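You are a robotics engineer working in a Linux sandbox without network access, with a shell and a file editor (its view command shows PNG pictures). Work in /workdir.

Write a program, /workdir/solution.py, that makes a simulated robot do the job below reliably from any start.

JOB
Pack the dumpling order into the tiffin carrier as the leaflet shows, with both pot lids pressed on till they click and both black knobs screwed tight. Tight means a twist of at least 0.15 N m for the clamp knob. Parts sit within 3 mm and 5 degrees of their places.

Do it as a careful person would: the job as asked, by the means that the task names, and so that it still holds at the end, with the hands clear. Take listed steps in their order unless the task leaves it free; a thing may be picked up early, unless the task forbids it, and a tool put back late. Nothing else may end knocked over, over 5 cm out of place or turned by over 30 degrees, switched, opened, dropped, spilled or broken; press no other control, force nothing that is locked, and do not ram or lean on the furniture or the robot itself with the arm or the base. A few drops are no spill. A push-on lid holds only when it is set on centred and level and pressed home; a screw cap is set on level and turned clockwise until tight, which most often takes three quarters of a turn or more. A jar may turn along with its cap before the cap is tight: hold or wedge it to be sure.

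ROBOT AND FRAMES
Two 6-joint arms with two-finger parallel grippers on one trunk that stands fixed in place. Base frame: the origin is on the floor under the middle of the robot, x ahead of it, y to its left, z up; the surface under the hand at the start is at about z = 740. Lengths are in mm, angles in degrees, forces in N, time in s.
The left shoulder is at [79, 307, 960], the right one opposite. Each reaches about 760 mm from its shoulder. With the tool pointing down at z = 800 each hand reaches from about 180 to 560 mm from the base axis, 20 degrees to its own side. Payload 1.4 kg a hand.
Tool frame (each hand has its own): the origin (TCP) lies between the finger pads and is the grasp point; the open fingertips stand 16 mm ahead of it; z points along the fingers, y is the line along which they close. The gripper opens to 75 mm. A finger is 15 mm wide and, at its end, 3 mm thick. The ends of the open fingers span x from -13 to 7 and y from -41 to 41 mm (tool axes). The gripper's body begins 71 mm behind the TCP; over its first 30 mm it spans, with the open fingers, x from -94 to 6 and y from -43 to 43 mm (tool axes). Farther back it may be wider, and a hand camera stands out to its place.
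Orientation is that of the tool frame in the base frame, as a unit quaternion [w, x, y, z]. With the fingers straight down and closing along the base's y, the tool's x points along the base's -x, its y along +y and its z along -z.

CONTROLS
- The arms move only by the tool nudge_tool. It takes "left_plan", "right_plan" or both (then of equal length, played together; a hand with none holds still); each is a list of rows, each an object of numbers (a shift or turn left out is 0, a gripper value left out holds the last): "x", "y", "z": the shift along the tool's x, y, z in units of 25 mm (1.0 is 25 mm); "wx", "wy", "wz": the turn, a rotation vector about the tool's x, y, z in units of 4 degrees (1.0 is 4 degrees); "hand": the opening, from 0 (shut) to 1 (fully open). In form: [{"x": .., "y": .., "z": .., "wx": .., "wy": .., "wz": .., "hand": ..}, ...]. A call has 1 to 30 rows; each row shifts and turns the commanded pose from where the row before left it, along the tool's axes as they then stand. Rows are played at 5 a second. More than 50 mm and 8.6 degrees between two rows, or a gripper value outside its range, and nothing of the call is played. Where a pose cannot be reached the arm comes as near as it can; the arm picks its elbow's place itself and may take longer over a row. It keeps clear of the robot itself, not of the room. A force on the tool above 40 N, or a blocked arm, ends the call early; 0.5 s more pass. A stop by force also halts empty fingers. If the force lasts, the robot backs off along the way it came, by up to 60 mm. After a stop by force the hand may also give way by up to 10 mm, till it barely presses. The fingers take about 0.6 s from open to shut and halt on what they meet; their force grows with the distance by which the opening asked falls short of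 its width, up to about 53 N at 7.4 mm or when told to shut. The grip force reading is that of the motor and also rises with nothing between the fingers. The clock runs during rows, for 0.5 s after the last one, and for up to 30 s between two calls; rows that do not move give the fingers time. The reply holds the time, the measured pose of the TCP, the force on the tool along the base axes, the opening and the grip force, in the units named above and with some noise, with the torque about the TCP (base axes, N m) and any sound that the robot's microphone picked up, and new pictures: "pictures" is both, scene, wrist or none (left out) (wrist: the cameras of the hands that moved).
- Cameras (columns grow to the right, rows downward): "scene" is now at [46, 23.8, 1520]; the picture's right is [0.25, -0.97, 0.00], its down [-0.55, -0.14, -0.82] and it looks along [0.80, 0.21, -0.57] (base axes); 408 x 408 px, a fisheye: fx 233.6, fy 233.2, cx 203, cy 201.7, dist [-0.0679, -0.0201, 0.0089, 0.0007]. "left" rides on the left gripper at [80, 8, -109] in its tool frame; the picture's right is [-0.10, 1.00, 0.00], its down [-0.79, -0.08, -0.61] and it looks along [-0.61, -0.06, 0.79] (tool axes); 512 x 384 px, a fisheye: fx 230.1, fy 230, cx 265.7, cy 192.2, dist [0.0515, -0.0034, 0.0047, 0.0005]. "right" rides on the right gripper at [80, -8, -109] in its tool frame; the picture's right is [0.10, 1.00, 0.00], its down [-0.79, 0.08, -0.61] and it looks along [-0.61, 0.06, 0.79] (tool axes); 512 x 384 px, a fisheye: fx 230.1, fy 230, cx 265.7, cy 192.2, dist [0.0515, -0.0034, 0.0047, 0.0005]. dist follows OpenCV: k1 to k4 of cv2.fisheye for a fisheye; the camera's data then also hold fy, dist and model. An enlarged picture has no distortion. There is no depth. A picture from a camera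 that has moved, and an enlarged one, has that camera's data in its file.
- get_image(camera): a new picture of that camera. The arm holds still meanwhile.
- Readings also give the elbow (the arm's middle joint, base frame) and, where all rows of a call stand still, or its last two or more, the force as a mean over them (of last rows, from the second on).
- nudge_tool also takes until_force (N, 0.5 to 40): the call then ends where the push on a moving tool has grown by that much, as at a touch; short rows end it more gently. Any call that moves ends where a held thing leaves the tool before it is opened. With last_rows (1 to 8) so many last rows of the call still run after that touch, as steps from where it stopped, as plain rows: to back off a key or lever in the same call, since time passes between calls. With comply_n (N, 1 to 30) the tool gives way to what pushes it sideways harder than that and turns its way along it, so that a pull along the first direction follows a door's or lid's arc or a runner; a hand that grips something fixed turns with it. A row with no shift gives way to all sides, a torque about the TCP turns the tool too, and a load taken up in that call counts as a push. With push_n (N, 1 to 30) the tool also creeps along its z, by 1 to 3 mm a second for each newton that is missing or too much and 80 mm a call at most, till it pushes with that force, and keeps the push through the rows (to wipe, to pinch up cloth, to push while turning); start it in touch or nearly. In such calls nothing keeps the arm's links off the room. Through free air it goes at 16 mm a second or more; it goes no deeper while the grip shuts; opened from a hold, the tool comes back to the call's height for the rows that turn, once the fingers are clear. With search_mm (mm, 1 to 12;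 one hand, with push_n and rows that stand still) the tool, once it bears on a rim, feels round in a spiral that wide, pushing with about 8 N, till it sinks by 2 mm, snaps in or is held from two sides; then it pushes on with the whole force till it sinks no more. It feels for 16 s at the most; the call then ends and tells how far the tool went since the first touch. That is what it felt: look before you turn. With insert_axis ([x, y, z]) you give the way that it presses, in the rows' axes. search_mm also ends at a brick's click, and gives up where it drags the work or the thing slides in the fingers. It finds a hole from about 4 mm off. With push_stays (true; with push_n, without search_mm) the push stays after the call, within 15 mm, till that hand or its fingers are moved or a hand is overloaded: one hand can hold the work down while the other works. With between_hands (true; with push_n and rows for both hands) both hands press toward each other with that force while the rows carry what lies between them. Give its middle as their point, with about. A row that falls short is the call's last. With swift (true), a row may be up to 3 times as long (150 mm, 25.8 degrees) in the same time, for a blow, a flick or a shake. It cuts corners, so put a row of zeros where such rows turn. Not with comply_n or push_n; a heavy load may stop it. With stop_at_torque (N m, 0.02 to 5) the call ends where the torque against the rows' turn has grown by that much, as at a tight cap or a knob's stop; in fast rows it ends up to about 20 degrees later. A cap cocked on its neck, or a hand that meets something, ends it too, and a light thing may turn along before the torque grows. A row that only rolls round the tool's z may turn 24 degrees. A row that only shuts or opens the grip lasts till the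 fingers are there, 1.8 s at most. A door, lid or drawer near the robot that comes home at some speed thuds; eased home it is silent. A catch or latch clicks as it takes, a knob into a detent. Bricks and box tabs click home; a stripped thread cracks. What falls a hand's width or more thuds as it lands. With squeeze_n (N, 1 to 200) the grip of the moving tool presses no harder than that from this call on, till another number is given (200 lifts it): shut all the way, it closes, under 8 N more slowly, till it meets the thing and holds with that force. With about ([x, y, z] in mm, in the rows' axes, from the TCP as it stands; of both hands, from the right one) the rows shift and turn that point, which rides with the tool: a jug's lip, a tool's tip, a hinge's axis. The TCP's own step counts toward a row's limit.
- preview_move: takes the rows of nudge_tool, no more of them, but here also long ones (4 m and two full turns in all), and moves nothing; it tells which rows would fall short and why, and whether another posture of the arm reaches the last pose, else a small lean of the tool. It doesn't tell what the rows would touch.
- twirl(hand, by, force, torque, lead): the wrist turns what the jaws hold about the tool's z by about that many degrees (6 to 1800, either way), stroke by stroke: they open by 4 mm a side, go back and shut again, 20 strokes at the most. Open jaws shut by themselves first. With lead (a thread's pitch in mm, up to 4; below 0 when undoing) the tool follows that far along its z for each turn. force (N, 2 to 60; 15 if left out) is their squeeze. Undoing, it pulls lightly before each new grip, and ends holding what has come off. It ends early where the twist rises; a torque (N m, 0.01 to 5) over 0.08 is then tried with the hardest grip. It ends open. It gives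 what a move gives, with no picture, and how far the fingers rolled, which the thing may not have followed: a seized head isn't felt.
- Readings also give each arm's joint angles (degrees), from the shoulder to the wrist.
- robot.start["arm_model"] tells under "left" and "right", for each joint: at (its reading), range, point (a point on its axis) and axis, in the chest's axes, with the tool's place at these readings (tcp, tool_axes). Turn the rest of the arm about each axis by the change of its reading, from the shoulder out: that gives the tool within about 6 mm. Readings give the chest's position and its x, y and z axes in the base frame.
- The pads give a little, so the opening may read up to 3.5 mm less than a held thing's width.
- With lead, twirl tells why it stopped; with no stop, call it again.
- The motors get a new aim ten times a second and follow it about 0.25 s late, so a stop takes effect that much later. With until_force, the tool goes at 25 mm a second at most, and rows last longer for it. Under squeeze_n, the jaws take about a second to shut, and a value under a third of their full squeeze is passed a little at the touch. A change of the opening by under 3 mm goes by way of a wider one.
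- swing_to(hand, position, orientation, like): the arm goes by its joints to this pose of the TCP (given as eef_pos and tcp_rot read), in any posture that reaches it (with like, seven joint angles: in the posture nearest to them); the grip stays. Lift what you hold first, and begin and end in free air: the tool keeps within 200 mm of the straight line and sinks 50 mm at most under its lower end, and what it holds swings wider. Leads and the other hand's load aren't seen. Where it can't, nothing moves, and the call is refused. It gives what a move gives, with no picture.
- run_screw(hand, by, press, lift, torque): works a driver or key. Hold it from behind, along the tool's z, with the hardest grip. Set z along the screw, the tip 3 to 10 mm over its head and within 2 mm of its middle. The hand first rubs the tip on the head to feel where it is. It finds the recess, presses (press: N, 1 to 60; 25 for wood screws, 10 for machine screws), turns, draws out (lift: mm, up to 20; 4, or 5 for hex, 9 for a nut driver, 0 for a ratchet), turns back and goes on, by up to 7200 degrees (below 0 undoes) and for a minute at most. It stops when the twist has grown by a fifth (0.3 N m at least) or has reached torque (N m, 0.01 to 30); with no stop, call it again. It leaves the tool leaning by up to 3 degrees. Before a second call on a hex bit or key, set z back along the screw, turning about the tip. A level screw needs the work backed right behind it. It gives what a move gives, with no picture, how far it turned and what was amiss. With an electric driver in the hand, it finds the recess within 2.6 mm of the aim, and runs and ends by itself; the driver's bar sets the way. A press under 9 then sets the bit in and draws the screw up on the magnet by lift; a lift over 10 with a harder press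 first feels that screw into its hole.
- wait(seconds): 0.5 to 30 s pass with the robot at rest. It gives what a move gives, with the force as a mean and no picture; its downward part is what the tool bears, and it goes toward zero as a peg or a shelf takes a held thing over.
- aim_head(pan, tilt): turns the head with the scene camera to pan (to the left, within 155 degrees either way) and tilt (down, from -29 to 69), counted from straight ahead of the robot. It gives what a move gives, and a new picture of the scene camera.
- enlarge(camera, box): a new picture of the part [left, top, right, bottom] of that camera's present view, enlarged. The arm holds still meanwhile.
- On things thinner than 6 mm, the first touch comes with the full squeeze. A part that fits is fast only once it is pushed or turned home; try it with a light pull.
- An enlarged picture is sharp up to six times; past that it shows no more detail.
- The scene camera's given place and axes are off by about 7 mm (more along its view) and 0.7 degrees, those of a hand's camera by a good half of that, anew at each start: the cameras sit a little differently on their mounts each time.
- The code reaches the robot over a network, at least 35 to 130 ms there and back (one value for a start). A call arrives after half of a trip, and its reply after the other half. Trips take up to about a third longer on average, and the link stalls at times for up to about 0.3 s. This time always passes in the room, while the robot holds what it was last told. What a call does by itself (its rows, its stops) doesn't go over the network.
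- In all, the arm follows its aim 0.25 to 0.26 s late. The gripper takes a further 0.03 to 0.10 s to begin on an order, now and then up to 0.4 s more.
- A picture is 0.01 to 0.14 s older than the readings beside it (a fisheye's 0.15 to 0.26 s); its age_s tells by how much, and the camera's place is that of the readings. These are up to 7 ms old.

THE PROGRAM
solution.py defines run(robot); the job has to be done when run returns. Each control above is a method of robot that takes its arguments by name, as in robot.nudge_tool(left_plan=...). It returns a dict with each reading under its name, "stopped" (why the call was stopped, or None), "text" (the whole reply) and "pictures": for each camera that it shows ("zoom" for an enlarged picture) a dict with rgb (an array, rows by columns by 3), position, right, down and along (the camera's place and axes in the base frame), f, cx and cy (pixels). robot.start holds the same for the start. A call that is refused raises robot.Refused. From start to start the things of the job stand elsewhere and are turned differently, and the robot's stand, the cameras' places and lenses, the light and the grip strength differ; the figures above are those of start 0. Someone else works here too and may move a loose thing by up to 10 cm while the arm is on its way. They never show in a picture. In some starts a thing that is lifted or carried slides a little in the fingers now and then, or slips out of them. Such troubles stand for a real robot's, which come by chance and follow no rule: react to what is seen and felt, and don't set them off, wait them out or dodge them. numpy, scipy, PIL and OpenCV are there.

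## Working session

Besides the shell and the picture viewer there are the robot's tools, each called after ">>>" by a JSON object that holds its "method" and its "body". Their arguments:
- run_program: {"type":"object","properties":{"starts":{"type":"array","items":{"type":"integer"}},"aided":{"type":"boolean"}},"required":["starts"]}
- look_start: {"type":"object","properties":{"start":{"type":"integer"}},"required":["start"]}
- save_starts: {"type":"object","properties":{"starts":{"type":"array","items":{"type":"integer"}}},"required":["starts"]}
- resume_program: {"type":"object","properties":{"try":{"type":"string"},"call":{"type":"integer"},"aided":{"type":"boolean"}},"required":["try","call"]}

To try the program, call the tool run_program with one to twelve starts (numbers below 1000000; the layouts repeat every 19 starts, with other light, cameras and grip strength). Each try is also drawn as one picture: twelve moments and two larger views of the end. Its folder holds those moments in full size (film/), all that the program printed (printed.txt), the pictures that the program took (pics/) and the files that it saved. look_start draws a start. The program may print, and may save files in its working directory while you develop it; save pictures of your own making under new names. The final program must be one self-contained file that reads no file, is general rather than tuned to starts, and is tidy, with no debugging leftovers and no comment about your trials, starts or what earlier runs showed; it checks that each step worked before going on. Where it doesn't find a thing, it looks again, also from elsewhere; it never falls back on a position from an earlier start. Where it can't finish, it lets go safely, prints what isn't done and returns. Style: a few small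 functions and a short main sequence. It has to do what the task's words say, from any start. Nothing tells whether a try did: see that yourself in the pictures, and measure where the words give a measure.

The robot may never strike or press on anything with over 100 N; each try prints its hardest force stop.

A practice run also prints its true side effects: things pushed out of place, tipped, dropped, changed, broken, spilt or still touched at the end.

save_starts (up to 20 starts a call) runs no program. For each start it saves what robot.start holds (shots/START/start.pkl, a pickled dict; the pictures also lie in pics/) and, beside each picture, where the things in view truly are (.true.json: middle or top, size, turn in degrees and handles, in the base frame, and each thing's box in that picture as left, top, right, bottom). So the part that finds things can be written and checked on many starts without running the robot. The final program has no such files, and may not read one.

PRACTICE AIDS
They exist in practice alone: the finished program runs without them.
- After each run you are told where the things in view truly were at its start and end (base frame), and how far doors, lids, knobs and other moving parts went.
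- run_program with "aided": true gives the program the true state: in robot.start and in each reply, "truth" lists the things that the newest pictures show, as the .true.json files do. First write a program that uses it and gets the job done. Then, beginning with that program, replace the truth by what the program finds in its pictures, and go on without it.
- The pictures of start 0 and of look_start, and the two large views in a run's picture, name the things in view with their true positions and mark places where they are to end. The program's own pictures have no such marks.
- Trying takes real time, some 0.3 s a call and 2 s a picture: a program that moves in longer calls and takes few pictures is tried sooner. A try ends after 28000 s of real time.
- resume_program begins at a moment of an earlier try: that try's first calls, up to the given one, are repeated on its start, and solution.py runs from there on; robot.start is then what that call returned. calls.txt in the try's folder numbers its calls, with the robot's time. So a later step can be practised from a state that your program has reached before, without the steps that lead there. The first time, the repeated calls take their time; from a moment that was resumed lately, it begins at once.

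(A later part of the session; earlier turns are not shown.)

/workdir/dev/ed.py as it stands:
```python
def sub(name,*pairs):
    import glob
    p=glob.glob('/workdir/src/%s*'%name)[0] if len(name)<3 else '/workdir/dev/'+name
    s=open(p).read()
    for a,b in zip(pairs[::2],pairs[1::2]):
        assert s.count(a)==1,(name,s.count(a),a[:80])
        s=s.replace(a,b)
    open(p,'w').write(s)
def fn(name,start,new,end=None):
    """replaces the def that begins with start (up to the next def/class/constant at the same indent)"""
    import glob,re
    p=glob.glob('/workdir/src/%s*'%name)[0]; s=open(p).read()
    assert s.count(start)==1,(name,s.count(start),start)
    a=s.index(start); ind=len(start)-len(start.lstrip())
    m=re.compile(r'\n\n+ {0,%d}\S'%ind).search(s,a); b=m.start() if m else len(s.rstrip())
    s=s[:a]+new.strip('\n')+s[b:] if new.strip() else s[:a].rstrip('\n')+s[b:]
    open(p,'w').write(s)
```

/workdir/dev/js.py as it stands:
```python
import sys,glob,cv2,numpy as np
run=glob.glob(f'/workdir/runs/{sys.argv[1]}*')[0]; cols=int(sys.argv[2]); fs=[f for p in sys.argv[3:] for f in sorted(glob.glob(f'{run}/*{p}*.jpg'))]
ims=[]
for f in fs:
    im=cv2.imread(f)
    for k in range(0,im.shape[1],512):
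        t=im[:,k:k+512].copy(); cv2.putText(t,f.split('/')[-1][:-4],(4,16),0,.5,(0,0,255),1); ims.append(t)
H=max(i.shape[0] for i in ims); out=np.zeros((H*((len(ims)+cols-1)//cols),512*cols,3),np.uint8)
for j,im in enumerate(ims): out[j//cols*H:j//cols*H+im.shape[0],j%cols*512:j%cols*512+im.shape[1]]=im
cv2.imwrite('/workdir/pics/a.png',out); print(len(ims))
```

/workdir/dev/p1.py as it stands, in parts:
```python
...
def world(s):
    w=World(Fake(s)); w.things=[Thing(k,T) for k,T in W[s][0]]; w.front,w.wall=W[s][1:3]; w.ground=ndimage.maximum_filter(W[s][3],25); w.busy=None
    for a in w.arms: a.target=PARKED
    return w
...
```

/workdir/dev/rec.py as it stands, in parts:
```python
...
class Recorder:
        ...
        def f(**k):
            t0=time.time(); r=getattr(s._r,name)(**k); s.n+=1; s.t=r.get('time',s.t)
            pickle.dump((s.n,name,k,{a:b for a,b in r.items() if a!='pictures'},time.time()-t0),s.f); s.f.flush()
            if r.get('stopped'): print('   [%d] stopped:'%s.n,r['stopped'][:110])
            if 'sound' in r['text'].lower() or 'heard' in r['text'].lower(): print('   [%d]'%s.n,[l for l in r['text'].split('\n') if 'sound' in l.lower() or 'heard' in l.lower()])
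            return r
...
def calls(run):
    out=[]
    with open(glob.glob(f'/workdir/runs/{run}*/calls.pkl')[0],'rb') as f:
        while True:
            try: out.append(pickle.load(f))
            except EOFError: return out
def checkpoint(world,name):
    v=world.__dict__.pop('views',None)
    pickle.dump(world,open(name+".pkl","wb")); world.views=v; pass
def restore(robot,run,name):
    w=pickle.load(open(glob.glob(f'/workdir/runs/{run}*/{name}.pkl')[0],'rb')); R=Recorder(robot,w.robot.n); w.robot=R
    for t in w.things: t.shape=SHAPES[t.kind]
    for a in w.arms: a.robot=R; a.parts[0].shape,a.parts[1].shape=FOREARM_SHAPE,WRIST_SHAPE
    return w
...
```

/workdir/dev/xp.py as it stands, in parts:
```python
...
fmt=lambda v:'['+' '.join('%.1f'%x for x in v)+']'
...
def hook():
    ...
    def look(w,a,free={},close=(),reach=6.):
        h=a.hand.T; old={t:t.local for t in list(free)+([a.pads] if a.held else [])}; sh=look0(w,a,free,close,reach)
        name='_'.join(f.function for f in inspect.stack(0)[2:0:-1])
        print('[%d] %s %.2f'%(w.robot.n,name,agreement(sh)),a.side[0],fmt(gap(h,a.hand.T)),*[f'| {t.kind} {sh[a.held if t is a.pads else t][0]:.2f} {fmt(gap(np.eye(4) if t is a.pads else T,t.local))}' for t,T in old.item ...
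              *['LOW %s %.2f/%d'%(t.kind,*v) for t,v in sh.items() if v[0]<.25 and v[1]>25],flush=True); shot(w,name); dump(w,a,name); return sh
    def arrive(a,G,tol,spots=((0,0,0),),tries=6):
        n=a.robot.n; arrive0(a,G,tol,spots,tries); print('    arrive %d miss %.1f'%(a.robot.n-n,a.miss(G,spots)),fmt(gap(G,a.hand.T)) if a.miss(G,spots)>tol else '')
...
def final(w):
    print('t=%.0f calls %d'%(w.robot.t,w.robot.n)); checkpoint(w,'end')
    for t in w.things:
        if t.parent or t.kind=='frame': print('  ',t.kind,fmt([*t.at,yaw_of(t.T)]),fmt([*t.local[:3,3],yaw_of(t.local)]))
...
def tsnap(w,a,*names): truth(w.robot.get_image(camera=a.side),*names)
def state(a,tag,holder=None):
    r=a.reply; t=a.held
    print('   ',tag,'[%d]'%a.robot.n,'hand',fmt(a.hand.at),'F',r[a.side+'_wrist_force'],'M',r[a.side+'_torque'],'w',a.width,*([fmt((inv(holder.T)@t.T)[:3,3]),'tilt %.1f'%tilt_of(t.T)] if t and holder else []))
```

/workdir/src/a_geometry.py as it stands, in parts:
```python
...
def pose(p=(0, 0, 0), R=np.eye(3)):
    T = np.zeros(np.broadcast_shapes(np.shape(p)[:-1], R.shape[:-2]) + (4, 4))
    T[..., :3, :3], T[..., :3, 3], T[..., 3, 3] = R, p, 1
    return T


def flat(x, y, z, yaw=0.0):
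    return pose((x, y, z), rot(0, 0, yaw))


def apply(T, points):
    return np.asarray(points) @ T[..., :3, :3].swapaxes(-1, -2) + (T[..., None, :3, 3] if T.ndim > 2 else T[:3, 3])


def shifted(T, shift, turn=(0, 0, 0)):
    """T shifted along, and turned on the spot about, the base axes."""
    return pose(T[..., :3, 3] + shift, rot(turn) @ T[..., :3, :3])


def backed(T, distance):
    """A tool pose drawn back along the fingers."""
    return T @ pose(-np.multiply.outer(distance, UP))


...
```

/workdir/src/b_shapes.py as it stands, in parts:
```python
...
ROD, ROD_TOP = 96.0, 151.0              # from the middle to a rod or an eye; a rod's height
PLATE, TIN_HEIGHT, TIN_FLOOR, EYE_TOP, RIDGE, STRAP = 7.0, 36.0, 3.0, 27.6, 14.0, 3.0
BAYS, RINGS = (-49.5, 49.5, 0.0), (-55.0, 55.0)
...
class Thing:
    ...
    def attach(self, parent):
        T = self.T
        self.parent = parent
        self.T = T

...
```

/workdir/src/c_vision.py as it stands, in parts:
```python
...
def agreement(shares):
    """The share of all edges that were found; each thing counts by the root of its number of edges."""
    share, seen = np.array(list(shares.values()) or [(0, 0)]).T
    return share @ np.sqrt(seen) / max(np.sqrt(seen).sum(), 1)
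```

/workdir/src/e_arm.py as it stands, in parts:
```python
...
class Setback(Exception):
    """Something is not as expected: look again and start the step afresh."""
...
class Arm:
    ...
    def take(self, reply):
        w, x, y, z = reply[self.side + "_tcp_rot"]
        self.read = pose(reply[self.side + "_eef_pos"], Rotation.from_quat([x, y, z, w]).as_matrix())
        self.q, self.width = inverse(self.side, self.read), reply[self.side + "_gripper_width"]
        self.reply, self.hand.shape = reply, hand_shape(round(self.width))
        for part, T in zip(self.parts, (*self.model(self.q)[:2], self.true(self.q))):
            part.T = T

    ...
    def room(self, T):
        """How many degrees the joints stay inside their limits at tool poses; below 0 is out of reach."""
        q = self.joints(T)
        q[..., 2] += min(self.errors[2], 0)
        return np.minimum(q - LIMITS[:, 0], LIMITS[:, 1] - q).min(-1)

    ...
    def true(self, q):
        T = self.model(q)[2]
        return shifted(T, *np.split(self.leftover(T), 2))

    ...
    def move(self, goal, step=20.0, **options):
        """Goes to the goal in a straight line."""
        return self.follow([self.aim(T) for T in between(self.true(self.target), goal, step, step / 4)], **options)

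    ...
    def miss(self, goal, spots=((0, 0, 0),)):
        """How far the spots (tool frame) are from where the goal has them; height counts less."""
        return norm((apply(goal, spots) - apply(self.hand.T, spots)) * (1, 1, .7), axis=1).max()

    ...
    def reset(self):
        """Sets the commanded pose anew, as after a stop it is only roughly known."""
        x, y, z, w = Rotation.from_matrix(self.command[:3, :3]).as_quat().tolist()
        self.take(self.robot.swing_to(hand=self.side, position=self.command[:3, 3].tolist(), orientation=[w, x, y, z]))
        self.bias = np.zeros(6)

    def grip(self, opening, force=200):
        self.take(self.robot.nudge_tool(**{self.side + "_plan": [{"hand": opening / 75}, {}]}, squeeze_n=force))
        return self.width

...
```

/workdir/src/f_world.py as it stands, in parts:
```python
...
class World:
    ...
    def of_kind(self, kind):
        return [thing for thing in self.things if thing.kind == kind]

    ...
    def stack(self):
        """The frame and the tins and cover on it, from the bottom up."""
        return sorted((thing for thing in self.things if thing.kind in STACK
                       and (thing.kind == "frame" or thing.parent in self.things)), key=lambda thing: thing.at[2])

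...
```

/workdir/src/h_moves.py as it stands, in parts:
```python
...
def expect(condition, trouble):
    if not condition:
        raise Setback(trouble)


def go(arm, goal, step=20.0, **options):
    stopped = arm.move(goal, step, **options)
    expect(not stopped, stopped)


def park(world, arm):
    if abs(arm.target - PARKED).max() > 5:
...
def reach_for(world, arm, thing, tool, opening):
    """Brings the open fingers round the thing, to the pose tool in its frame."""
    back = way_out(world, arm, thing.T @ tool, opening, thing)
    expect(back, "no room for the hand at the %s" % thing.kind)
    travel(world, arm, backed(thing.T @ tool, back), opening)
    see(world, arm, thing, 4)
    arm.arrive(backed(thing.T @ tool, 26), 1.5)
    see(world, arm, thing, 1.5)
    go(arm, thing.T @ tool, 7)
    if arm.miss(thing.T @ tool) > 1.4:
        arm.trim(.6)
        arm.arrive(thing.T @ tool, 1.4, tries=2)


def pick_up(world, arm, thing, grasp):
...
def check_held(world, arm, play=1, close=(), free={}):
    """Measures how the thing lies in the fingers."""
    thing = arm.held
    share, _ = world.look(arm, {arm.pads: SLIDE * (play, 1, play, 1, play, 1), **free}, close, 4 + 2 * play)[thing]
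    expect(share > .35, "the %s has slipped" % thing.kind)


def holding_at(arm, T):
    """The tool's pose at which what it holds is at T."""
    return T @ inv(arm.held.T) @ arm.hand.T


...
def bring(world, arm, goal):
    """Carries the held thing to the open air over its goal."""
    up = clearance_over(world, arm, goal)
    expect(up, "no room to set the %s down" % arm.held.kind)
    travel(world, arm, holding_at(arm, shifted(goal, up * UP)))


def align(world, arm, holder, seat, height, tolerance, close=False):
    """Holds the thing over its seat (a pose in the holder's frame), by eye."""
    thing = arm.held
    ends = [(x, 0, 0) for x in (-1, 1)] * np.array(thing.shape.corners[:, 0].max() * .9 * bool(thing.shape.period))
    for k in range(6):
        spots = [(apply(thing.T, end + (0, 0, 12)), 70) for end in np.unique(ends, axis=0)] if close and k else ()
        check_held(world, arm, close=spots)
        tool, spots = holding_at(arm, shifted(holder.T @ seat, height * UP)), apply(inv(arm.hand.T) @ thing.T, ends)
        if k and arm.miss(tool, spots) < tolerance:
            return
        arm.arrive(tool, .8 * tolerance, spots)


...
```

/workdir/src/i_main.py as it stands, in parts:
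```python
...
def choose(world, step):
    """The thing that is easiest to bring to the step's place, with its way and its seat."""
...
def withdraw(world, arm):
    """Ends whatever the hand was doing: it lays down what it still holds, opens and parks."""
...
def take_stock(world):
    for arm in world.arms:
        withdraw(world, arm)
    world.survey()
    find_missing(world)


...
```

```bash
cd /workdir; cut -c1-260 runs/022_start7/log.txt | grep -v -e "arrive" -e "^chest" -e "^head" -e "_elbow" -e "joint angles" -e "^left" -e "sauce pot" -e "_gripper_" -e "^   follow" | sed -n '/791/,$p' | head -170
```

```text
   [791] ['heard: snap']
    push 10 [791] hand [368.5 -53.0 862.8] F [0.8, 1.4, 8.5] M [0.03, 0.03, 0.03] w 0.0
3]
right joints allow a turn about the tool's z of: [170.0, -70.0]
heard: snap
stops so far: 1, the hardest at 40 N
    push 20 [793] hand [368.0 -53.3 861.8] F [-0.4, 1.4, 16.7] M [0.04, 0.0, 0.01] w 0.0
04, 0.0, 0.01]
right joints allow a turn about the tool's z of: [170.0, -70.0]
stops so far: 1, the hardest at 40 N
    push 30 [795] hand [367.7 -53.2 860.5] F [-2.8, 1.1, 26.3] M [0.07, -0.02, 0.01] w 0.0
, 0.01]
right joints allow a turn about the tool's z of: [170.0, -70.0]
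stops so far: 1, the hardest at 40 N
[800] ih2_is_home 0.66 r [-0.4 1.4 -0.8 0.1 -0.2 0.2] | lid 0.59 [0.7 1.5 1.5 -0.8 0.7 -0.1] LOW dish 0.12/43 LOW lid 0.04/72
-- home lid True
True
== step 14 cover 0
-- pick cover [628.9 -168.5 740.0 91.6] right cost 6.2 tilt 45 [7.8 -0.0 20.8]
[804] reach_for_see 0.41 r [-0.5 -2.1 0.0 1.0 0.3 -0.2] | cover 0.35 [0.8 1.2 0.0 -0.0 -0.0 0.4]
Setback the cover is not where it was
[817] survey 19 {}
      T carrier frame [487.0, -5.0, 782.0] size [212.0, 80.0, 151.0] yaw -97.0 tilt 88 [740.0, 825.0]
      T tin cover [638.0, -170.0, 747.0] size [210.0, 84.0, 14.0] yaw -88.0 tilt 0 [740.0, 754.0]
      T carrying handle [667.0, 79.0, 762.0] size [212.0, 20.0, 44.0] yaw -90.0 tilt 0 [740.0, 784.0]
== step 15 handle 0
-- pick handle [657.7 80.2 740.0 90.0] left cost 0.8 tilt 40 [0.0 2.6 37.8]
[820] reach_for_see 0.62 l [-1.1 -0.6 -0.5 0.4 0.8 -0.1] | handle 0.97 [1.0 -3.4 0.0 -0.0 -0.0 -0.1]
[827] reach_for_see 0.67 l [-0.0 -0.2 0.1 -0.0 -0.0 -0.0] | handle 0.98 [0.1 0.1 0.0 -0.0 0.0 0.1]
Setback the fingers missed the handle
[844] survey 19 {} new handle [672.5 79.7 740.0 90.2] gone handle [658.9 76.9 740.0]
      T carrier frame [485.0, -5.0, 782.0] size [212.0, 80.0, 151.0] yaw -97.0 tilt 88 [740.0, 825.0]
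      T tin cover [638.0, -170.0, 747.0] size [210.0, 84.0, 14.0] yaw -88.0 tilt 0 [740.0, 754.0]
      T carrying handle [684.0, 78.0, 762.0] size [212.0, 20.0, 44.0] yaw -90.0 tilt 0 [740.0, 784.0]
-- pick knob [425.1 -153.0 740.0 -0.0] right cost 0.0 tilt 0 [0.0 0.0 19.5]
[848] reach_for_see 0.30 r [-2.8 -0.5 6.3 -0.1 2.3 0.2] | knob 1.00 [3.9 -0.7 -0.0 -0.0 0.0 -0.0] LOW blue tin 0.06/70 LOW yellow tin 0.07/77 LOW red tin 0.21/151 LOW frame 0.13/119 LOW handle 0.19/150
[854] reach_for_see 0.25 r [-1.4 0.7 0.9 0.1 0.2 -0.0] | knob 0.86 [-0.3 1.2 -0.0 -0.0 0.0 -0.0] LOW blue tin 0.07/71 LOW yellow tin 0.03/75 LOW red tin 0.06/118 LOW frame 0.12/109 LOW handle 0.11/156
[861] pick_up_check_held 0.25 r [-1.5 -0.1 3.1 0.5 0.7 -0.2] | pads 1.00 [1.8 0.1 0.5 -0.0 -0.6 -0.0] LOW blue tin 0.00/70 LOW yellow tin 0.04/76 LOW red tin 0.21/132 LOW frame 0.15/111 LOW handle 0.07/163
   width 25.0
[863] align_check_held 0.11 r [-3.9 2.3 2.1 -0.3 0.6 -0.6] | pads 0.83 [2.1 0.1 0.7 -0.0 -0.5 -0.0] LOW blue tin 0.00/29 LOW yellow tin 0.17/40 LOW red tin 0.01/267 LOW dish 0.00/43 LOW lid 0.00/51 LOW lid 0.00/82 LOW frame 0.04/126
[872] align_check_held 0.12 r [-1.5 -0.7 0.4 -0.0 0.1 0.0] | pads 0.72 [2.8 0.5 -1.1 -0.0 -1.4 -0.0] LOW blue tin 0.00/64 LOW yellow tin 0.10/95 LOW red tin 0.08/522 LOW dish 0.00/101 LOW lid 0.00/111 LOW lid 0.00/116 LOW frame 0.04/227
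[881] align_check_held 0.12 r [-0.3 1.0 0.2 0.1 0.0 -0.0] | pads 0.74 [3.2 0.6 -1.6 -0.0 -1.8 -0.0] LOW blue tin 0.00/64 LOW yellow tin 0.07/93 LOW red tin 0.09/529 LOW dish 0.00/105 LOW lid 0.00/101 LOW lid 0.00/118 LOW frame 0.05/228
[890] align_check_held 0.12 r [0.0 0.8 0.1 0.1 0.0 0.1] | pads 0.76 [3.3 0.6 -1.8 -0.0 -1.8 -0.0] LOW blue tin 0.00/65 LOW yellow tin 0.09/95 LOW red tin 0.09/529 LOW dish 0.00/106 LOW lid 0.00/98 LOW lid 0.00/118 LOW frame 0.05/227
[898] align_check_held 0.13 r [-0.0 -1.2 -0.3 -0.1 -0.0 -0.2] | pads 0.75 [3.3 0.4 -1.7 -0.0 -2.0 0.0] LOW blue tin 0.01/68 LOW yellow tin 0.11/94 LOW red tin 0.09/517 LOW dish 0.00/102 LOW lid 0.00/90 LOW lid 0.00/116 LOW frame 0.02/222
[905] align_check_held 0.12 r [-0.2 -0.3 -0.4 -0.2 0.2 -0.1] | pads 0.75 [3.3 0.4 -1.6 -0.0 -2.0 0.0] LOW blue tin 0.01/65 LOW yellow tin 0.09/93 LOW red tin 0.08/522 LOW dish 0.01/104 LOW lid 0.00/92 LOW lid 0.00/118 LOW frame 0.02/224
      T carrier frame [485.0, -5.0, 782.0] size [212.0, 80.0, 151.0] yaw -97.0 tilt 88 [740.0, 825.0]
[917] knob_check_held 0.11 r [0.2 -0.6 0.2 0.1 -0.1 -0.0] | pads 0.77 [3.2 0.5 -1.4 -0.0 -2.1 0.0] LOW blue tin 0.01/87 LOW yellow tin 0.09/104 LOW red tin 0.09/523 LOW dish 0.02/93 LOW lid 0.00/86 LOW lid 0.00/114 LOW frame 0.04/217 LOW handle 0.21/154
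    knob h17 [917] hand [372.6 -91.4 906.7] F [-0.1, -0.4, 1.0] M [-0.01, 0.04, 0.02] w 25.0 [-96.8 -0.6 148.7] tilt 0.2
[923] knob_check_held 0.11 r [0.1 0.0 -0.3 -0.0 0.1 0.0] | pads 0.79 [3.4 0.5 -1.7 -0.0 -2.1 0.0] LOW blue tin 0.01/89 LOW yellow tin 0.10/98 LOW red tin 0.09/509 LOW dish 0.01/89 LOW lid 0.00/78 LOW lid 0.00/114 LOW frame 0.02/209 LOW handle 0.22/123
    knob h13 [923] hand [372.1 -91.5 902.6] F [0.4, 0.4, -0.7] M [0.0, 0.01, -0.03] w 25.0 [-97.2 -0.2 144.9] tilt 0.3
[929] knob_check_held 0.12 r [-0.2 -0.6 0.1 0.0 -0.0 0.0] | pads 0.79 [3.6 0.6 -2.0 -0.0 -2.1 -0.0] LOW blue tin 0.01/91 LOW yellow tin 0.09/98 LOW red tin 0.10/505 LOW dish 0.00/77 LOW lid 0.00/82 LOW lid 0.00/111 LOW frame 0.02/209 LOW handle 0.21/118
    knob h9 [929] hand [372.0 -91.0 899.3] F [-0.4, -0.2, 0.0] M [-0.03, 0.0, 0.0] w 25.0 [-97.3 -0.0 141.9] tilt 0.2
[935] knob_check_held 0.14 r [-2.0 -1.4 0.7 0.1 -0.2 -0.2] | pads 0.79 [3.6 0.6 -2.0 -0.0 -2.0 -0.0] LOW blue tin 0.02/93 LOW yellow tin 0.08/95 LOW red tin 0.10/476 LOW dish 0.00/76 LOW lid 0.00/69 LOW lid 0.00/107 LOW frame 0.08/204
    knob h5 [935] hand [370.5 -91.4 895.3] F [-0.2, -0.6, -0.3] M [-0.01, 0.01, 0.02] w 25.0 [-98.2 1.7 138.0] tilt 0.4
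[941] knob_check_held 0.14 r [-1.0 0.6 0.6 0.2 -0.0 0.1] | pads 0.80 [3.5 0.6 -1.9 -0.0 -1.9 -0.0] LOW blue tin 0.00/87 LOW yellow tin 0.07/90 LOW red tin 0.10/494 LOW dish 0.00/69 LOW lid 0.00/82 LOW lid 0.00/116 LOW frame 0.15/231
    knob h1 [941] hand [372.4 -88.2 892.1] F [-0.8, -0.5, 0.2] M [-0.02, 0.01, -0.01] w 25.0 [-94.6 0.1 134.6] tilt 0.2
   [943] stopped: the grip shut on nothing
   [943] ['heard: thud, thud']
time: 1530.0
right_eef_pos: [389.6, -95.5, 874.7]
right_tcp_rot: [0.004, 0.855, -0.518, 0.001]
right_wrist_force: [0.4, -0.1, -0.6]
right_mean force: [0.15, 0.14, 0.24]
right_torque: [0.03, 0.02, -0.01]
heard: thud, thud
stops so far: 1, the hardest at 40 N
fingers rolled: 190.0
strokes: 2
stopped: the grip shut on nothing
      T carrier frame [485.0, -5.0, 782.0] size [212.0, 80.0, 151.0] yaw -97.0 tilt 88 [740.0, 825.0]
   [945] stopped: the jaws are shut, and hold nothing
time: 1532.3
right_eef_pos: [389.6, -95.5, 874.7]
right_tcp_rot: [0.004, 0.855, -0.518, 0.001]
right_wrist_force: [-0.1, 0.1, 0.1]
right_mean force: [0.05, -0.04, 0.06]
right_torque: [-0.03, -0.01, 0.0]
stops so far: 1, the hardest at 40 N
fingers rolled: 0.0
strokes: 0
stopped: the jaws are shut, and hold nothing
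      T carrier frame [485.0, -5.0, 782.0] size [212.0, 80.0, 151.0] yaw -97.0 tilt 88 [740.0, 825.0]
   [947] stopped: the jaws are shut, and hold nothing
time: 1534.6
right_eef_pos: [389.5, -95.5, 874.6]
right_tcp_rot: [0.004, 0.855, -0.518, 0.001]
right_wrist_force: [0.2, 0.9, 0.2]
right_mean force: [0.16, 0.05, -0.14]
right_torque: [0.02, 0.03, -0.01]
stops so far: 1, the hardest at 40 N
fingers rolled: 0.0
strokes: 0
stopped: the jaws are shut, and hold nothing
      T carrier frame [485.0, -5.0, 782.0] size [212.0, 80.0, 151.0] yaw -97.0 tilt 88 [740.0, 825.0]
[953] ih2_is_home 0.11 r [-2.4 1.4 2.5 0.0 -0.3 0.6] | knob 0.09 [0.1 -0.3 -1.2 0.1 -0.1 -0.0] LOW blue tin 0.00/94 LOW yellow tin 0.04/89 LOW red tin 0.13/568 LOW dish 0.00/63 LOW lid 0.00/102 LOW lid 0.00/86 LOW frame 0.04/190 LOW knob 0.09/88 LOW handle 0.2
-- home knob False
False
      T carrier frame [485.0, -5.0, 782.0] size [212.0, 80.0, 151.0] yaw -97.0 tilt 88 [740.0, 825.0]
-- pick knob [397.7 194.4 740.0 -0.2] left cost 0.0 tilt 0 [0.0 0.0 19.5]
[959] reach_for_see 0.15 l [-2.9 -2.2 1.3 1.2 0.2 -0.8] | knob 0.71 [-1.7 -2.7 -0.0 0.0 -0.0 0.0] LOW blue tin 0.00/65 LOW yellow tin 0.13/85 LOW red tin 0.18/151 LOW cover 0.11/167 LOW lid 0.00/37 LOW frame 0.09/157
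[963] reach_for_see 0.18 l [-0.4 0.1 1.8 -0.4 -0.3 0.1] | knob 0.83 [1.2 -0.3 -0.0 0.0 0.0 0.0] LOW blue tin 0.02/65 LOW yellow tin 0.13/82 LOW red tin 0.22/138 LOW cover 0.11/173 LOW lid 0.00/29 LOW frame 0.11/143
[970] pick_up_check_held 0.15 l [0.3 0.4 -1.3 0.2 0.1 0.0] | pads 0.92 [-1.7 -0.4 -1.2 0.0 -0.5 -0.0] LOW blue tin 0.02/65 LOW yellow tin 0.07/82 LOW red tin 0.14/141 LOW cover 0.08/178 LOW lid 0.00/36 LOW frame 0.13/143
   width 24.6
[972] align_check_held 0.29 l [-0.8 3.6 -0.9 -1.0 -0.3 -0.1] | pads 0.92 [-2.1 -0.4 -0.5 0.0 -0.4 0.0] LOW blue tin 0.01/43 LOW yellow tin 0.00/44 LOW red tin 0.02/246 LOW lid 0.00/35 LOW lid 0.00/34 LOW frame 0.05/79
[980] align_check_held 0.28 l [-1.2 0.3 0.4 0.0 -0.2 -0.0] | pads 0.90 [-0.9 -0.1 -2.6 0.0 -1.7 -0.0] LOW blue tin 0.00/88 LOW yellow tin 0.01/94 LOW red tin 0.09/542 LOW dish 0.00/64 LOW lid 0.00/30 LOW lid 0.00/117 LOW frame 0.05/180
[989] align_check_held 0.26 l [-1.1 0.4 0.0 0.1 -0.0 0.1] | pads 0.90 [-0.4 0.0 -3.1 0.0 -1.8 -0.0] LOW blue tin 0.00/86 LOW yellow tin 0.01/100 LOW red tin 0.09/561 LOW dish 0.00/66 LOW lid 0.00/59 LOW lid 0.00/113 LOW frame 0.02/167
[998] align_check_held 0.26 l [-0.0 -0.2 0.2 0.0 -0.1 -0.0] | pads 0.88 [-0.4 -0.0 -3.2 0.0 -1.9 -0.0] LOW blue tin 0.01/86 LOW yellow tin 0.01/99 LOW red tin 0.10/553 LOW dish 0.00/64 LOW lid 0.00/56 LOW lid 0.00/116 LOW frame 0.04/168
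[1004] align_check_held 0.27 l [0.1 -0.2 0.0 -0.0 0.1 0.1] | pads 0.90 [-0.3 -0.0 -3.4 0.0 -1.9 -0.0] LOW blue tin 0.02/86 LOW yellow tin 0.01/102 LOW red tin 0.09/563 LOW dish 0.00/67 LOW lid 0.00/56 LOW lid 0.00/115 LOW frame 0.05/176
      T carrier frame [485.0, -5.0, 782.0] size [212.0, 80.0, 151.0] yaw -97.0 tilt 88 [740.0, 825.0]
[1009] knob_check_held 0.26 l [-0.2 -0.6 0.2 0.2 0.1 0.1] | pads 0.94 [-0.3 -0.1 -3.3 0.0 -1.8 0.0] LOW blue tin 0.01/115 LOW yellow tin 0.01/116 LOW red tin 0.10/548 LOW dish 0.00/66 LOW lid 0.00/54 LOW lid 0.00/112 LOW frame 0.03/167
    knob h17 [1009] hand [395.0 97.5 905.7] F [-0.6, -0.1, 0.4] M [0.0, 0.0, 0.0] w 24.6 [95.4 0.7 149.4] tilt 0.2
[1015] knob_check_held 0.24 l [-0.7 -0.4 0.0 0.1 -0.0 -0.2] | pads 0.90 [-0.3 -0.0 -3.3 0.0 -1.7 0.0] LOW blue tin 0.01/115 LOW yellow tin 0.01/112 LOW red tin 0.09/520 LOW dish 0.00/62 LOW lid 0.00/56 LOW lid 0.00/105 LOW frame 0.03/156
    knob h13 [1015] hand [393.9 97.2 897.5] F [0.3, -0.6, -0.7] M [0.03, -0.01, 0.0] w 24.6 [94.9 2.0 141.3] tilt 0.5
[1021] knob_check_held 0.25 l [-0.7 -0.5 0.4 -0.0 -0.1 -0.1] | pads 0.92 [-0.3 -0.0 -3.3 0.1 -1.6 0.0] LOW blue tin 0.01/115 LOW yellow tin 0.02/110 LOW red tin 0.10/511 LOW dish 0.00/64 LOW lid 0.00/51 LOW lid 0.00/106 LOW frame 0.04/156
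    knob h9 [1021] hand [394.9 96.3 896.8] F [0.2, -0.6, 0.6] M [0.0, 0.0, -0.02] w 24.6 [93.8 0.8 140.6] tilt 0.0
[1027] knob_check_held 0.25 l [0.1 0.3 -0.2 -0.1 0.0 -0.1] | pads 0.90 [-0.3 -0.0 -3.4 0.1 -1.5 0.0] LOW blue tin 0.01/117 LOW yellow tin 0.01/104 LOW red tin 0.10/486 LOW dish 0.00/61 LOW lid 0.00/49 LOW lid 0.00/104 LOW frame 0.04/147
    knob h5 [1027] hand [396.0 97.8 892.4] F [0.3, -0.5, -0.1] M [0.0, 0.02, 0.01] w 24.6 [95.5 -0.1 136.3] tilt 0.1
[1032] knob_check_held 0.25 l [0.6 -0.8 0.0 0.1 0.1 0.1] | pads 0.92 [-0.3 -0.0 -3.4 0.1 -1.4 0.0] LOW blue tin 0.00/117 LOW yellow tin 0.01/102 LOW red tin 0.11/462 LOW dish 0.00/60 LOW lid 0.00/43 LOW lid 0.00/99 LOW frame 0.22/193
    knob h1 [1032] hand [395.8 97.3 888.7] F [0.5, -0.1, 0.7] M [-0.01, -0.03, 0.01] w 24.6 [95.2 0.3 132.6] tilt 0.6
   [1034] stopped: the grip shut on nothing
time: 1676.0
right_eef_pos: [371.4, -300.0, 1269.8]
right_tcp_rot: [0.608, -0.002, 0.794, 0.002]
right_wrist_force: [-0.8, -0.6, 0.3]
right_mean force: [-0.03, 0.01, -0.06]
right_torque: [-0.02, -0.01, 0.02]
stops so far: 1, the hardest at 40 N
fingers rolled: 0.0
strokes: 0
stopped: the grip shut on nothing
      T carrier frame [485.0, -5.0, 782.0] size [212.0, 80.0, 151.0] yaw -97.0 tilt 88 [740.0, 825.0]
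   [1036] stopped: the jaws are shut, and hold nothing
time: 1678.3
right_eef_pos: [371.4, -300.0, 1269.8]
right_tcp_rot: [0.608, -0.002, 0.794, 0.002]
right_wrist_force: [0.9, -0.7, -0.6]
right_mean force: [0.22, -0.04, 0.0]
right_torque: [-0.01, -0.02, -0.02]
stops so far: 1, the hardest at 40 N
fingers rolled: 0.0
strokes: 0
stopped: the jaws are shut, and hold nothing
      T carrier frame [485.0, -5.0, 782.0] size [212.0, 80.0, 151.0] yaw -97.0 tilt 88 [740.0, 825.0]
   [1038] stopped: the jaws are shut, and hold nothing
time: 1680.7
right_eef_pos: [371.4, -300.0, 1269.8]
right_tcp_rot: [0.608, -0.002, 0.794, 0.002]
right_wrist_force: [-0.1, 0.0, 0.1]
right_mean force: [-0.06, 0.13, 0.13]
right_torque: [0.0, -0.03, -0.04]
stops so far: 1, the hardest at 40 N
fingers rolled: 0.0
strokes: 0
stopped: the jaws are shut, and hold nothing
      T carrier frame [485.0, -5.0, 782.0] size [212.0, 80.0, 151.0] yaw -97.0 tilt 88 [740.0, 825.0]
[1045] ih2_is_home 0.26 l [-1.6 0.5 -1.2 -0.1 -0.3 0.6] | knob 0.01 [0.2 0.1 0.4 0.0 0.1 -0.0] LOW blue tin 0.00/31 LOW yellow tin 0.01/40 LOW red tin 0.16/610 LOW dish 0.01/91 LOW lid 0.00/56 LOW lid 0.00/178 LOW frame 0.07/132 LOW knob 0.01/120
-- home knob False
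False
      T carrier frame [485.0, -5.0, 782.0] size [212.0, 80.0, 151.0] yaw -97.0 tilt 88 [740.0, 825.0]
t=1696 calls 1049
   blue tin [385.1 3.1 747.0 83.2] [0.0 0.0 7.0 0.0]
   yellow tin [385.1 3.1 783.0 83.2] [0.0 0.0 43.0 0.0]
   red tin [385.1 3.1 819.0 -96.8] [0.0 0.0 79.0 180.0]
   parcel [391.3 50.4 750.0 -8.1] [47.8 -0.6 3.0 -91.4]
   parcel [389.0 53.5 786.1 -7.4] [50.5 2.0 3.1 -90.6]
   parcel [384.3 4.0 750.0 173.5] [0.8 0.8 3.0 90.3]
   parcel [378.1 -45.7 786.0 -7.9] [-49.2 1.1 3.0 -91.1]
   parcel [385.5 3.1 786.0 -9.0] [0.1 -0.4 3.0 -92.3]
   parcel [377.4 -46.5 750.0 -7.0] [-50.2 1.8 3.0 -90.3]
   pot [391.9 56.4 822.0 -51.8] [-53.7 0.5 3.0 45.0]
```

```bash
cd /workdir/dev; python3 - <<'E'
from load import *
for n,name,k,r,dt in calls('022_start7'):
    if n in range(729,735) or n in range(789,806):
        rows=k.get('right_plan') or k.get('left_plan') or []
        print(n,name,len(rows),{a:b for a,b in k.items() if 'plan' not in a and a!='box'},r.get('time'),r.get('right_eef_pos'),r.get('right_wrist_force'),(r.get('stopped') or '')[:200],[l for l in r['text'].split('\n') if 'heard' in l])
E
python3 js.py 022_start7 3 0800_ 0804_
```

```text
729 get_image 0 {'camera': 'right'} None None None  []
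730 nudge_tool 8 {'push_n': 30} 1214.7 [375.9, 51.7, 851.2] [-2.6, -5.8, 24.6]  []
731 get_image 0 {'camera': 'right'} None None None  []
732 nudge_tool 2 {'squeeze_n': 200} 1215.7 [373.5, 52.2, 844.0] [1.7, 1.0, 0.7] stopped in row 1 (right hand): the force on the tool passed its limit at 40 N (the readings are from after the stop); the commanded pose is now the measured one []
733 nudge_tool 6 {} 1217.6 [371.1, 50.9, 876.0] [0.7, -0.4, 0.3]  []
734 get_image 0 {'camera': 'right'} None None None  []
789 get_image 0 {'camera': 'right'} None None None  []
790 nudge_tool 6 {} 1286.9 [373.4, -63.0, 867.7] [0.4, -0.9, -0.3]  []
791 nudge_tool 8 {'push_n': 10} 1289.2 [374.0, -62.7, 863.6] [0.8, 1.4, 8.5]  ['heard: snap']
792 get_image 0 {'camera': 'right'} None None None  []
793 nudge_tool 8 {'push_n': 20} 1291.6 [373.6, -63.1, 862.2] [-0.4, 1.4, 16.7]  []
794 get_image 0 {'camera': 'right'} None None None  []
795 nudge_tool 8 {'push_n': 30} 1294.0 [373.4, -63.1, 860.7] [-2.8, 1.1, 26.3]  []
796 get_image 0 {'camera': 'right'} None None None  []
797 nudge_tool 10 {} 1296.9 [370.8, -67.2, 878.2] [-0.6, 0.5, -0.3]  []
798 get_image 0 {'camera': 'right'} None None None  []
799 enlarge 0 {'camera': 'right'} None None None  []
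800 enlarge 0 {'camera': 'scene'} None None None  []
801 get_image 0 {'camera': 'right'} None None None  []
802 nudge_tool 30 {} 1306.5 [608.9, -163.9, 790.9] [2.9, -1.7, 11.5]  []
803 nudge_tool 5 {} 1308.2 [635.6, -164.3, 788.2] [1.0, -4.8, 17.3]  []
804 get_image 0 {'camera': 'right'} None None None  []
805 nudge_tool 2 {'squeeze_n': 200} 1309.5 [636.0, -164.2, 788.2] [1.7, -5.2, 17.3]  []
4
```

View /workdir/runs/022_start7/film.png

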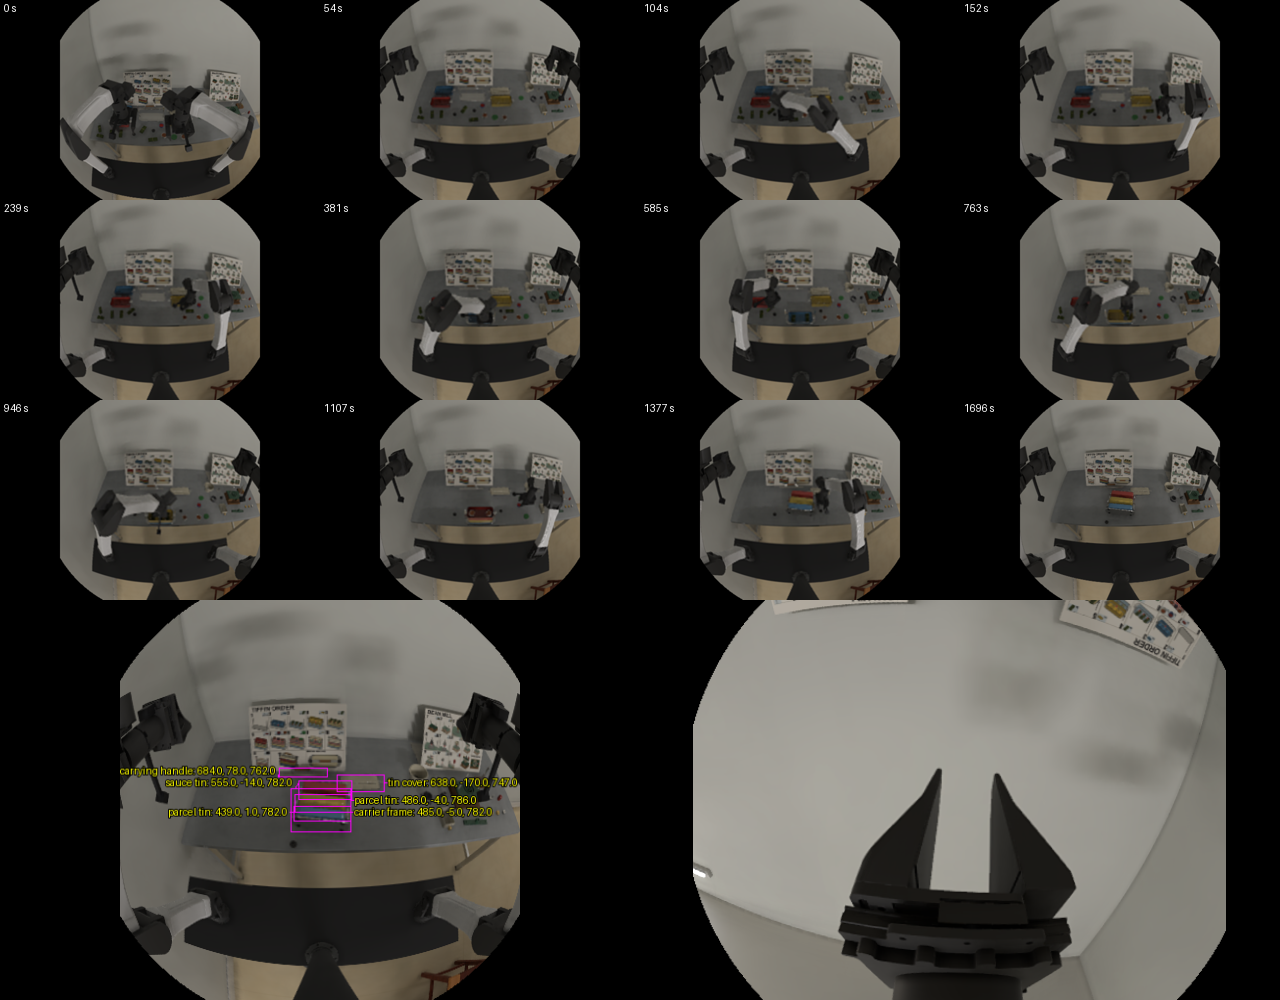

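```bash
cd /workdir/dev; python3 - <<'E'
from load import *
for n,name,k,r,dt in calls('022_start7'):
    if n in range(818,834):
        rows=k.get('right_plan') or k.get('left_plan') or []
        print(n,name,len(rows),r.get('left_eef_pos'),r.get('left_wrist_force'),r.get('left_gripper_width'),(r.get('stopped') or '')[:200],[l for l in r['text'].split('\n') if 'heard' in l])
c=calls('022_start7'); print(sum(x[4] for x in c),len(c))
import collections
d=collections.defaultdict(list)
for n,name,k,r,dt in c: d[name].append(dt)
print({k:(len(v),round(np.mean(v),2)) for k,v in d.items()})
E
grep -A6 "pick handle" /workdir/runs/022_start7/log.txt; python3 js.py 022_start7 3 0820_ 0827_ 0804_ 0712_
```

```text
818 get_image 0 None None None  []
819 nudge_tool 28 [645.9, 83.2, 806.1] [-1.2, 0.5, 0.4] 27.5  []
820 get_image 0 None None None  []
821 nudge_tool 6 [650.2, 80.1, 801.0] [0.6, 0.7, 3.2] 27.5  []
822 nudge_tool 6 [647.9, 77.9, 801.4] [-0.3, 1.1, 1.2] 27.5  []
823 nudge_tool 6 [648.8, 76.8, 799.6] [-0.2, 0.2, 1.1] 27.5  []
824 nudge_tool 6 [649.3, 76.3, 799.4] [-1.0, 1.4, 2.5] 27.5  []
825 nudge_tool 6 [648.5, 76.3, 799.3] [-0.4, 0.8, 2.5] 27.5  []
826 nudge_tool 6 [648.5, 76.0, 799.4] [1.3, -0.6, 2.4] 27.5  []
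827 get_image 0 None None None  []
828 nudge_tool 6 [671.9, 74.3, 797.2] [-0.4, 0.8, 4.5] 27.5  []
829 nudge_tool 6 [676.3, 73.8, 795.9] [-0.3, 1.7, 4.6] 27.5  []
830 nudge_tool 6 [672.9, 74.5, 795.6] [0.0, 1.8, 6.4] 27.5  []
831 nudge_tool 2 [673.0, 74.4, 795.4] [0.8, -0.4, 6.3] 0.0  []
832 nudge_tool 2 [675.2, 73.8, 797.9] [-0.2, 0.3, 4.3] 7.7  []
833 nudge_tool 29 [371.6, 298.5, 1240.8] [-0.9, -1.7, 1.2] 8.0  []
1112.3010261058807 443
{'nudge_tool': (222, np.float64(3.18)), 'get_image': (120, np.float64(1.94)), 'enlarge': (92, np.float64(1.31)), 'swing_to': (3, np.float64(0.91)), 'twirl': (6, np.float64(8.44))}
-- pick handle [657.7 80.2 740.0 90.0] left cost 0.8 tilt 40 [0.0 2.6 37.8]
[820] reach_for_see 0.62 l [-1.1 -0.6 -0.5 0.4 0.8 -0.1] | handle 0.97 [1.0 -3.4 0.0 -0.0 -0.0 -0.1]
    arrive 6 miss 1.8 [0.9 -1.1 1.5 -0.4 -0.4 0.1]
[827] reach_for_see 0.67 l [-0.0 -0.2 0.1 -0.0 -0.0 -0.0] | handle 0.98 [0.1 0.1 0.0 -0.0 0.0 0.1]
    arrive 2 miss 15.5 [8.7 -3.0 17.7 -1.5 -2.6 0.8]
Setback the fingers missed the handle
[844] survey 19 {} new handle [672.5 79.7 740.0 90.2] gone handle [658.9 76.9 740.0]
6
```

```bash
cd /workdir/dev; python3 - <<'E'
from load import *
c=calls('022_start7')
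for n,name,k,r,dt in c:
    if n in (791,943): print({a:b for a,b in r.items() if a not in('text','truth') and not a.startswith(('left','right','chest'))})
E
cat > /tmp/e1.py <<'E'
import sys; sys.path.insert(0,'/workdir/dev')
from ed import *
sub('b',"7.0, 36.0, 3.0, 27.6","7.0, 36.0, 4.0, 27.6")
sub('i','x, 17)','x, 20)')
sub('h','''    expect(not stopped, stopped)


def park''','''    expect(not stopped and arm.miss(goal) < 35, stopped or "the %s hand is blocked" % arm.side)


def park''',
'''        arm.arrive(thing.T @ tool, 1.4, tries=2)
''','''        arm.arrive(thing.T @ tool, 1.4, tries=2)
    expect(arm.miss(thing.T @ tool) < 4, "the hand can't get to the %s" % thing.kind)
''',
'''    if arm.miss(thing.T @ tool) > 1.4:
''','''    if 1.4 < arm.miss(thing.T @ tool) < 8:
''',
'''        check_held(world, arm, close=spots)
''','''        shares = check_held(world, arm, close=spots)
        expect(agreement({part: shares[part] for part in world.stack()}) > .25, "the carrier is not where it was")
''',
'''    share, _ = world.look(arm, {arm.pads: SLIDE * (play, 1, play, 1, play, 1), **free}, close, 4 + 2 * play)[thing]
    expect(share > .35, "the %s has slipped" % thing.kind)
''','''    shares = world.look(arm, {arm.pads: SLIDE * (play, 1, play, 1, play, 1), **free}, close, 4 + 2 * play)
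    expect(shares[thing][0] > .35, "the %s has slipped" % thing.kind)
    return shares
''')
E
python3 /tmp/e1.py
cat > exp.py <<'E'
hook()
import traceback
def attempt(w,f,*a):
    try: f(*a); return True
    except (Setback,w.robot.Refused) as e:
        print('Setback',e)
    except Exception: print('!',traceback.format_exc()[-600:])
    try: take_stock(w)
    except Exception: print('!',traceback.format_exc()[-600:])
def brief(r): return [l for l in r['text'].split('\n') if not l.startswith(('left_','right_','chest','head ','time')) or 'torque' in l]
def knob(w,step):
    checkpoint(w,'knob_%d'%w.robot.n)
    thing,way,seat=choose(w,step); fr=w.of_kind('frame')[0]; a=way.arm
    pick_up(w,a,thing,way.grasp); bring(w,a,fr.T@seat)
    rel=lambda:(inv(fr.T)@thing.T)[:3,3]
    def lk(tag): check_held(w,a,close=[(thing.at,80)]); state(a,tag,fr)
    for k in range(3):
        align(w,a,fr,seat,23,.6,close=True); checkpoint(w,'knobover_%d'%w.robot.n)
        for h in (16,12,8,4,0,-4):
            go(a,holding_at(a,shifted(fr.T@seat,h*UP)),3); lk('knob h%d'%h)
            if rel()[2]>132+h+6: break
        checkpoint(w,'knobon_%d'%w.robot.n)
        if rel()[2]<149.5: break
        go(a,shifted(a.hand.T,8*UP),4)
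    print(brief(a.reply))
    T=a.true(a.target); room=[x for x in range(0,181,15) if a.room(T@flat(0,0,0,x))>5]; turn=max(x for x in room if all(y in room for y in range(0,x,15))); print('turn',turn)
    for x in range(45,turn+1,45):
        go(a,T@flat(0,0,0,x),20); lk('rolled %d'%x); print(brief(a.reply))
    z=rel()[2]; H=a.hand.T; go(a,shifted(H,9*UP),3); lk('pulled'); go(a,shifted(H,-3*UP),3); lk('back')
    if rel()[2]>149.5: raise Setback('knob not on')
    checkpoint(w,'knobtwirl_%d'%w.robot.n)
    a.held=None; thing.attach(fr)
    for k in range(14):
        z=rel()[2]; r=w.robot.twirl(hand=a.side,by=270 if k<2 else 720,force=15,torque=.2,lead=lead[0]); a.take(r); a.target,a.command=a.q,a.read; print('twirl',brief(r))
        sh=w.look(a,{thing:np.array([.5,.5,3,.5,.5,0])},[(thing.at,80)]); print('   knob',fmt(rel()),sh[thing],'hand over knob',fmt(apply(inv(fr.T),a.hand.at)-rel()),a.width)
        checkpoint(w,'twirled_%d'%w.robot.n)
        if r['stopped'] or sh[thing][0]<.3: break
        want=pose(thing.at+19.5*UP,a.hand.T[:3,:3])
        if a.miss(want)>1.5: a.move(want,4); print('   re-centred',a.miss(want))
    a.grip(36); go(a,backed(a.hand.T,60),9); a.reset(); sh=w.look(a,{thing:np.array([.5,.5,3,.5,.5,0])},[(thing.at,80)]); print('   knob',fmt(rel()),sh[thing]); thing.local=seat
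lead=[1.0]
def experiment(robot):
    w=restore(robot,'022_start7','lidpress_790'); a=w.arms[1]
    for t in w.things:
        if t.kind=='lid': t.local[2,3]=20
        if t.kind in('pot','dish','parcel'): t.local[2,3]=4
    lid=[t for t in w.of_kind('lid')][np.argmin([norm(t.at-a.hand.at) for t in w.of_kind('lid')])]
    top=pose(lid.at+(10+16)*UP,a.hand.T[:3,:3])
    for d in (4,9,14,20,28):
        a.move(shifted(top,-d*UP),4); state(a,'press %d'%d); print(brief(a.reply))
        if 'snap' in a.reply['text']: break
    go(a,shifted(top,70*UP),9); state(a,'up')
    for k in (14,15):
        for _ in range(2):
            if attempt(w,pack,w,LEAFLET[k]): break
        else: return final(w)
        tsnap(w,w.busy,'cover','handle','frame')
    for k in (16,17): attempt(w,knob,w,LEAFLET[k])
    for a in w.arms: withdraw(w,a)
    final(w)
E
ls /workdir/runs/022_start7/*.pkl | xargs -n1 basename | tr '\n' ' '; python3 -c "from load import *"
```

```text
{'stopped': None, 'time': 1289.2, 'head pan, tilt': [0.1, 54.9], 'heard': 'snap', 'stops so far': '1, the hardest at 40 N'}
{'stopped': 'the grip shut on nothing', 'time': 1530.0, 'head pan, tilt': [0.1, 54.9], 'heard': 'thud, thud', 'stops so far': '1, the hardest at 40 N', 'fingers rolled': 190.0, 'strokes': 2}
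calls.pkl end.pkl knob_845.pkl knob_954.pkl knobon_1033.pkl knobon_942.pkl knobover_1005.pkl knobover_912.pkl lid_683.pkl lid_737.pkl lidover_713.pkl lidover_766.pkl lidpress_790.pkl s10_606.pkl s11_629.pkl s14_801.pkl s15_818.pkl s9_654.pkl stock_804.pkl stock_831.pkl 
```

>>> {"method": "resume_program", "body": {"try": "022_start7", "call": 790, "aided": true}}

```text
start 7: the program ran to its end; ended at 2163 s after 462 calls; force stops 8, the hardest at 45 N; side effects: tiffin parcel5 broken; tiffin knob0 is still touched; tiffin handle is still touched; picture: runs/023_start7/film.png
truly, at the start (base frame, mm): carrier frame middle [574.0, 64.0, 815.0], turned -92.0 degrees; parcel tin middle [636.0, 317.0, 758.0], turned -91.0 degrees; steamed leaf parcel middle [439.0, 509.0, 748.0], turned 24.0 degrees; steamed leaf parcel middle [369.0, 487.0, 748.0], turned 84.0 degrees; steamed leaf parcel middle [405.0, 384.0, 748.0], turned 10.0 degrees; parcel tin middle [526.0, -165.0, 758.0], turned -89.0 degrees; steamed leaf parcel middle [411.0, 302.0, 748.0], turned 5.0 degrees; steamed leaf parcel middle [369.0, 50.0, 748.0], turned 98.0 degrees; steamed leaf parcel middle [455.0, 125.0, 748.0], turned 151.0 degrees; sauce tin middle [515.0, 325.0, 758.0], turned -90.0 degrees; sauce pot middle [379.0, -176.0, 751.0], turned -47.0 degrees; sauce pot middle [399.0, -32.0, 751.0], turned 27.0 degrees; chilli dish middle [485.0, -15.0, 750.0], turned -149.0 degrees; tin cover middle [638.0, -170.0, 747.0], turned -88.0 degrees; carrying handle middle [667.0, 79.0, 762.0], turned -90.0 degrees; sauce pot lid middle [387.0, -106.0, 745.0], turned 91.0 degrees
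truly, at the end (base frame, mm): carrier frame middle [375.0, 2.0, 815.0], turned -90.0 degrees; parcel tin middle [376.0, 3.0, 765.0], turned -90.0 degrees; parcel tin middle [375.0, 1.0, 801.0], turned -90.0 degrees; sauce tin middle [375.0, 2.0, 837.0], turned 91.0 degrees; tin cover middle [375.0, 3.0, 862.0], turned 91.0 degrees; carrying handle middle [375.0, -1.0, 897.0], turned -90.0 degrees; clamp knob middle [342.0, 56.0, 899.0], turned -69.0 degrees; clamp knob middle [376.0, -94.0, 879.0], turned -116.0 degrees
Setback knob not on
! Traceback (most recent call last):
  File "/workdir/dev/exp.py", line 8, in attempt
    try: take_stock(w)
         ~~~~~~~~~~^^^
  File "xp.py", line 47, in h
  File "/workdir/src/i_main.py", line 108, in take_stock
    withdraw(world, arm)
    ~~~~~~~~^^^^^^^^^^^^
  File "/workdir/src/i_main.py", line 83, in withdraw
    lay_down(world, arm)
    ~~~~~~~~^^^^^^^^^^^^
  File "/workdir/src/i_main.py", line 72, in lay_down
    raise Setback("no room for the %s" % thing.kind)
load.Setback: no room for the knob

CRASH ^^^^^^^^^^^^^^^^^^^^^^^^^^^^^^^^^^^^^^^^^^^^^
  File "/workdir/src/h_moves.py", line 11, in expect
    raise Setback(trouble)
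load.Setback: stopped in row 2 (left hand): the force on the tool passed its limit at 41 N (the readings are from after the stop); the commanded pose is now the measured one
```

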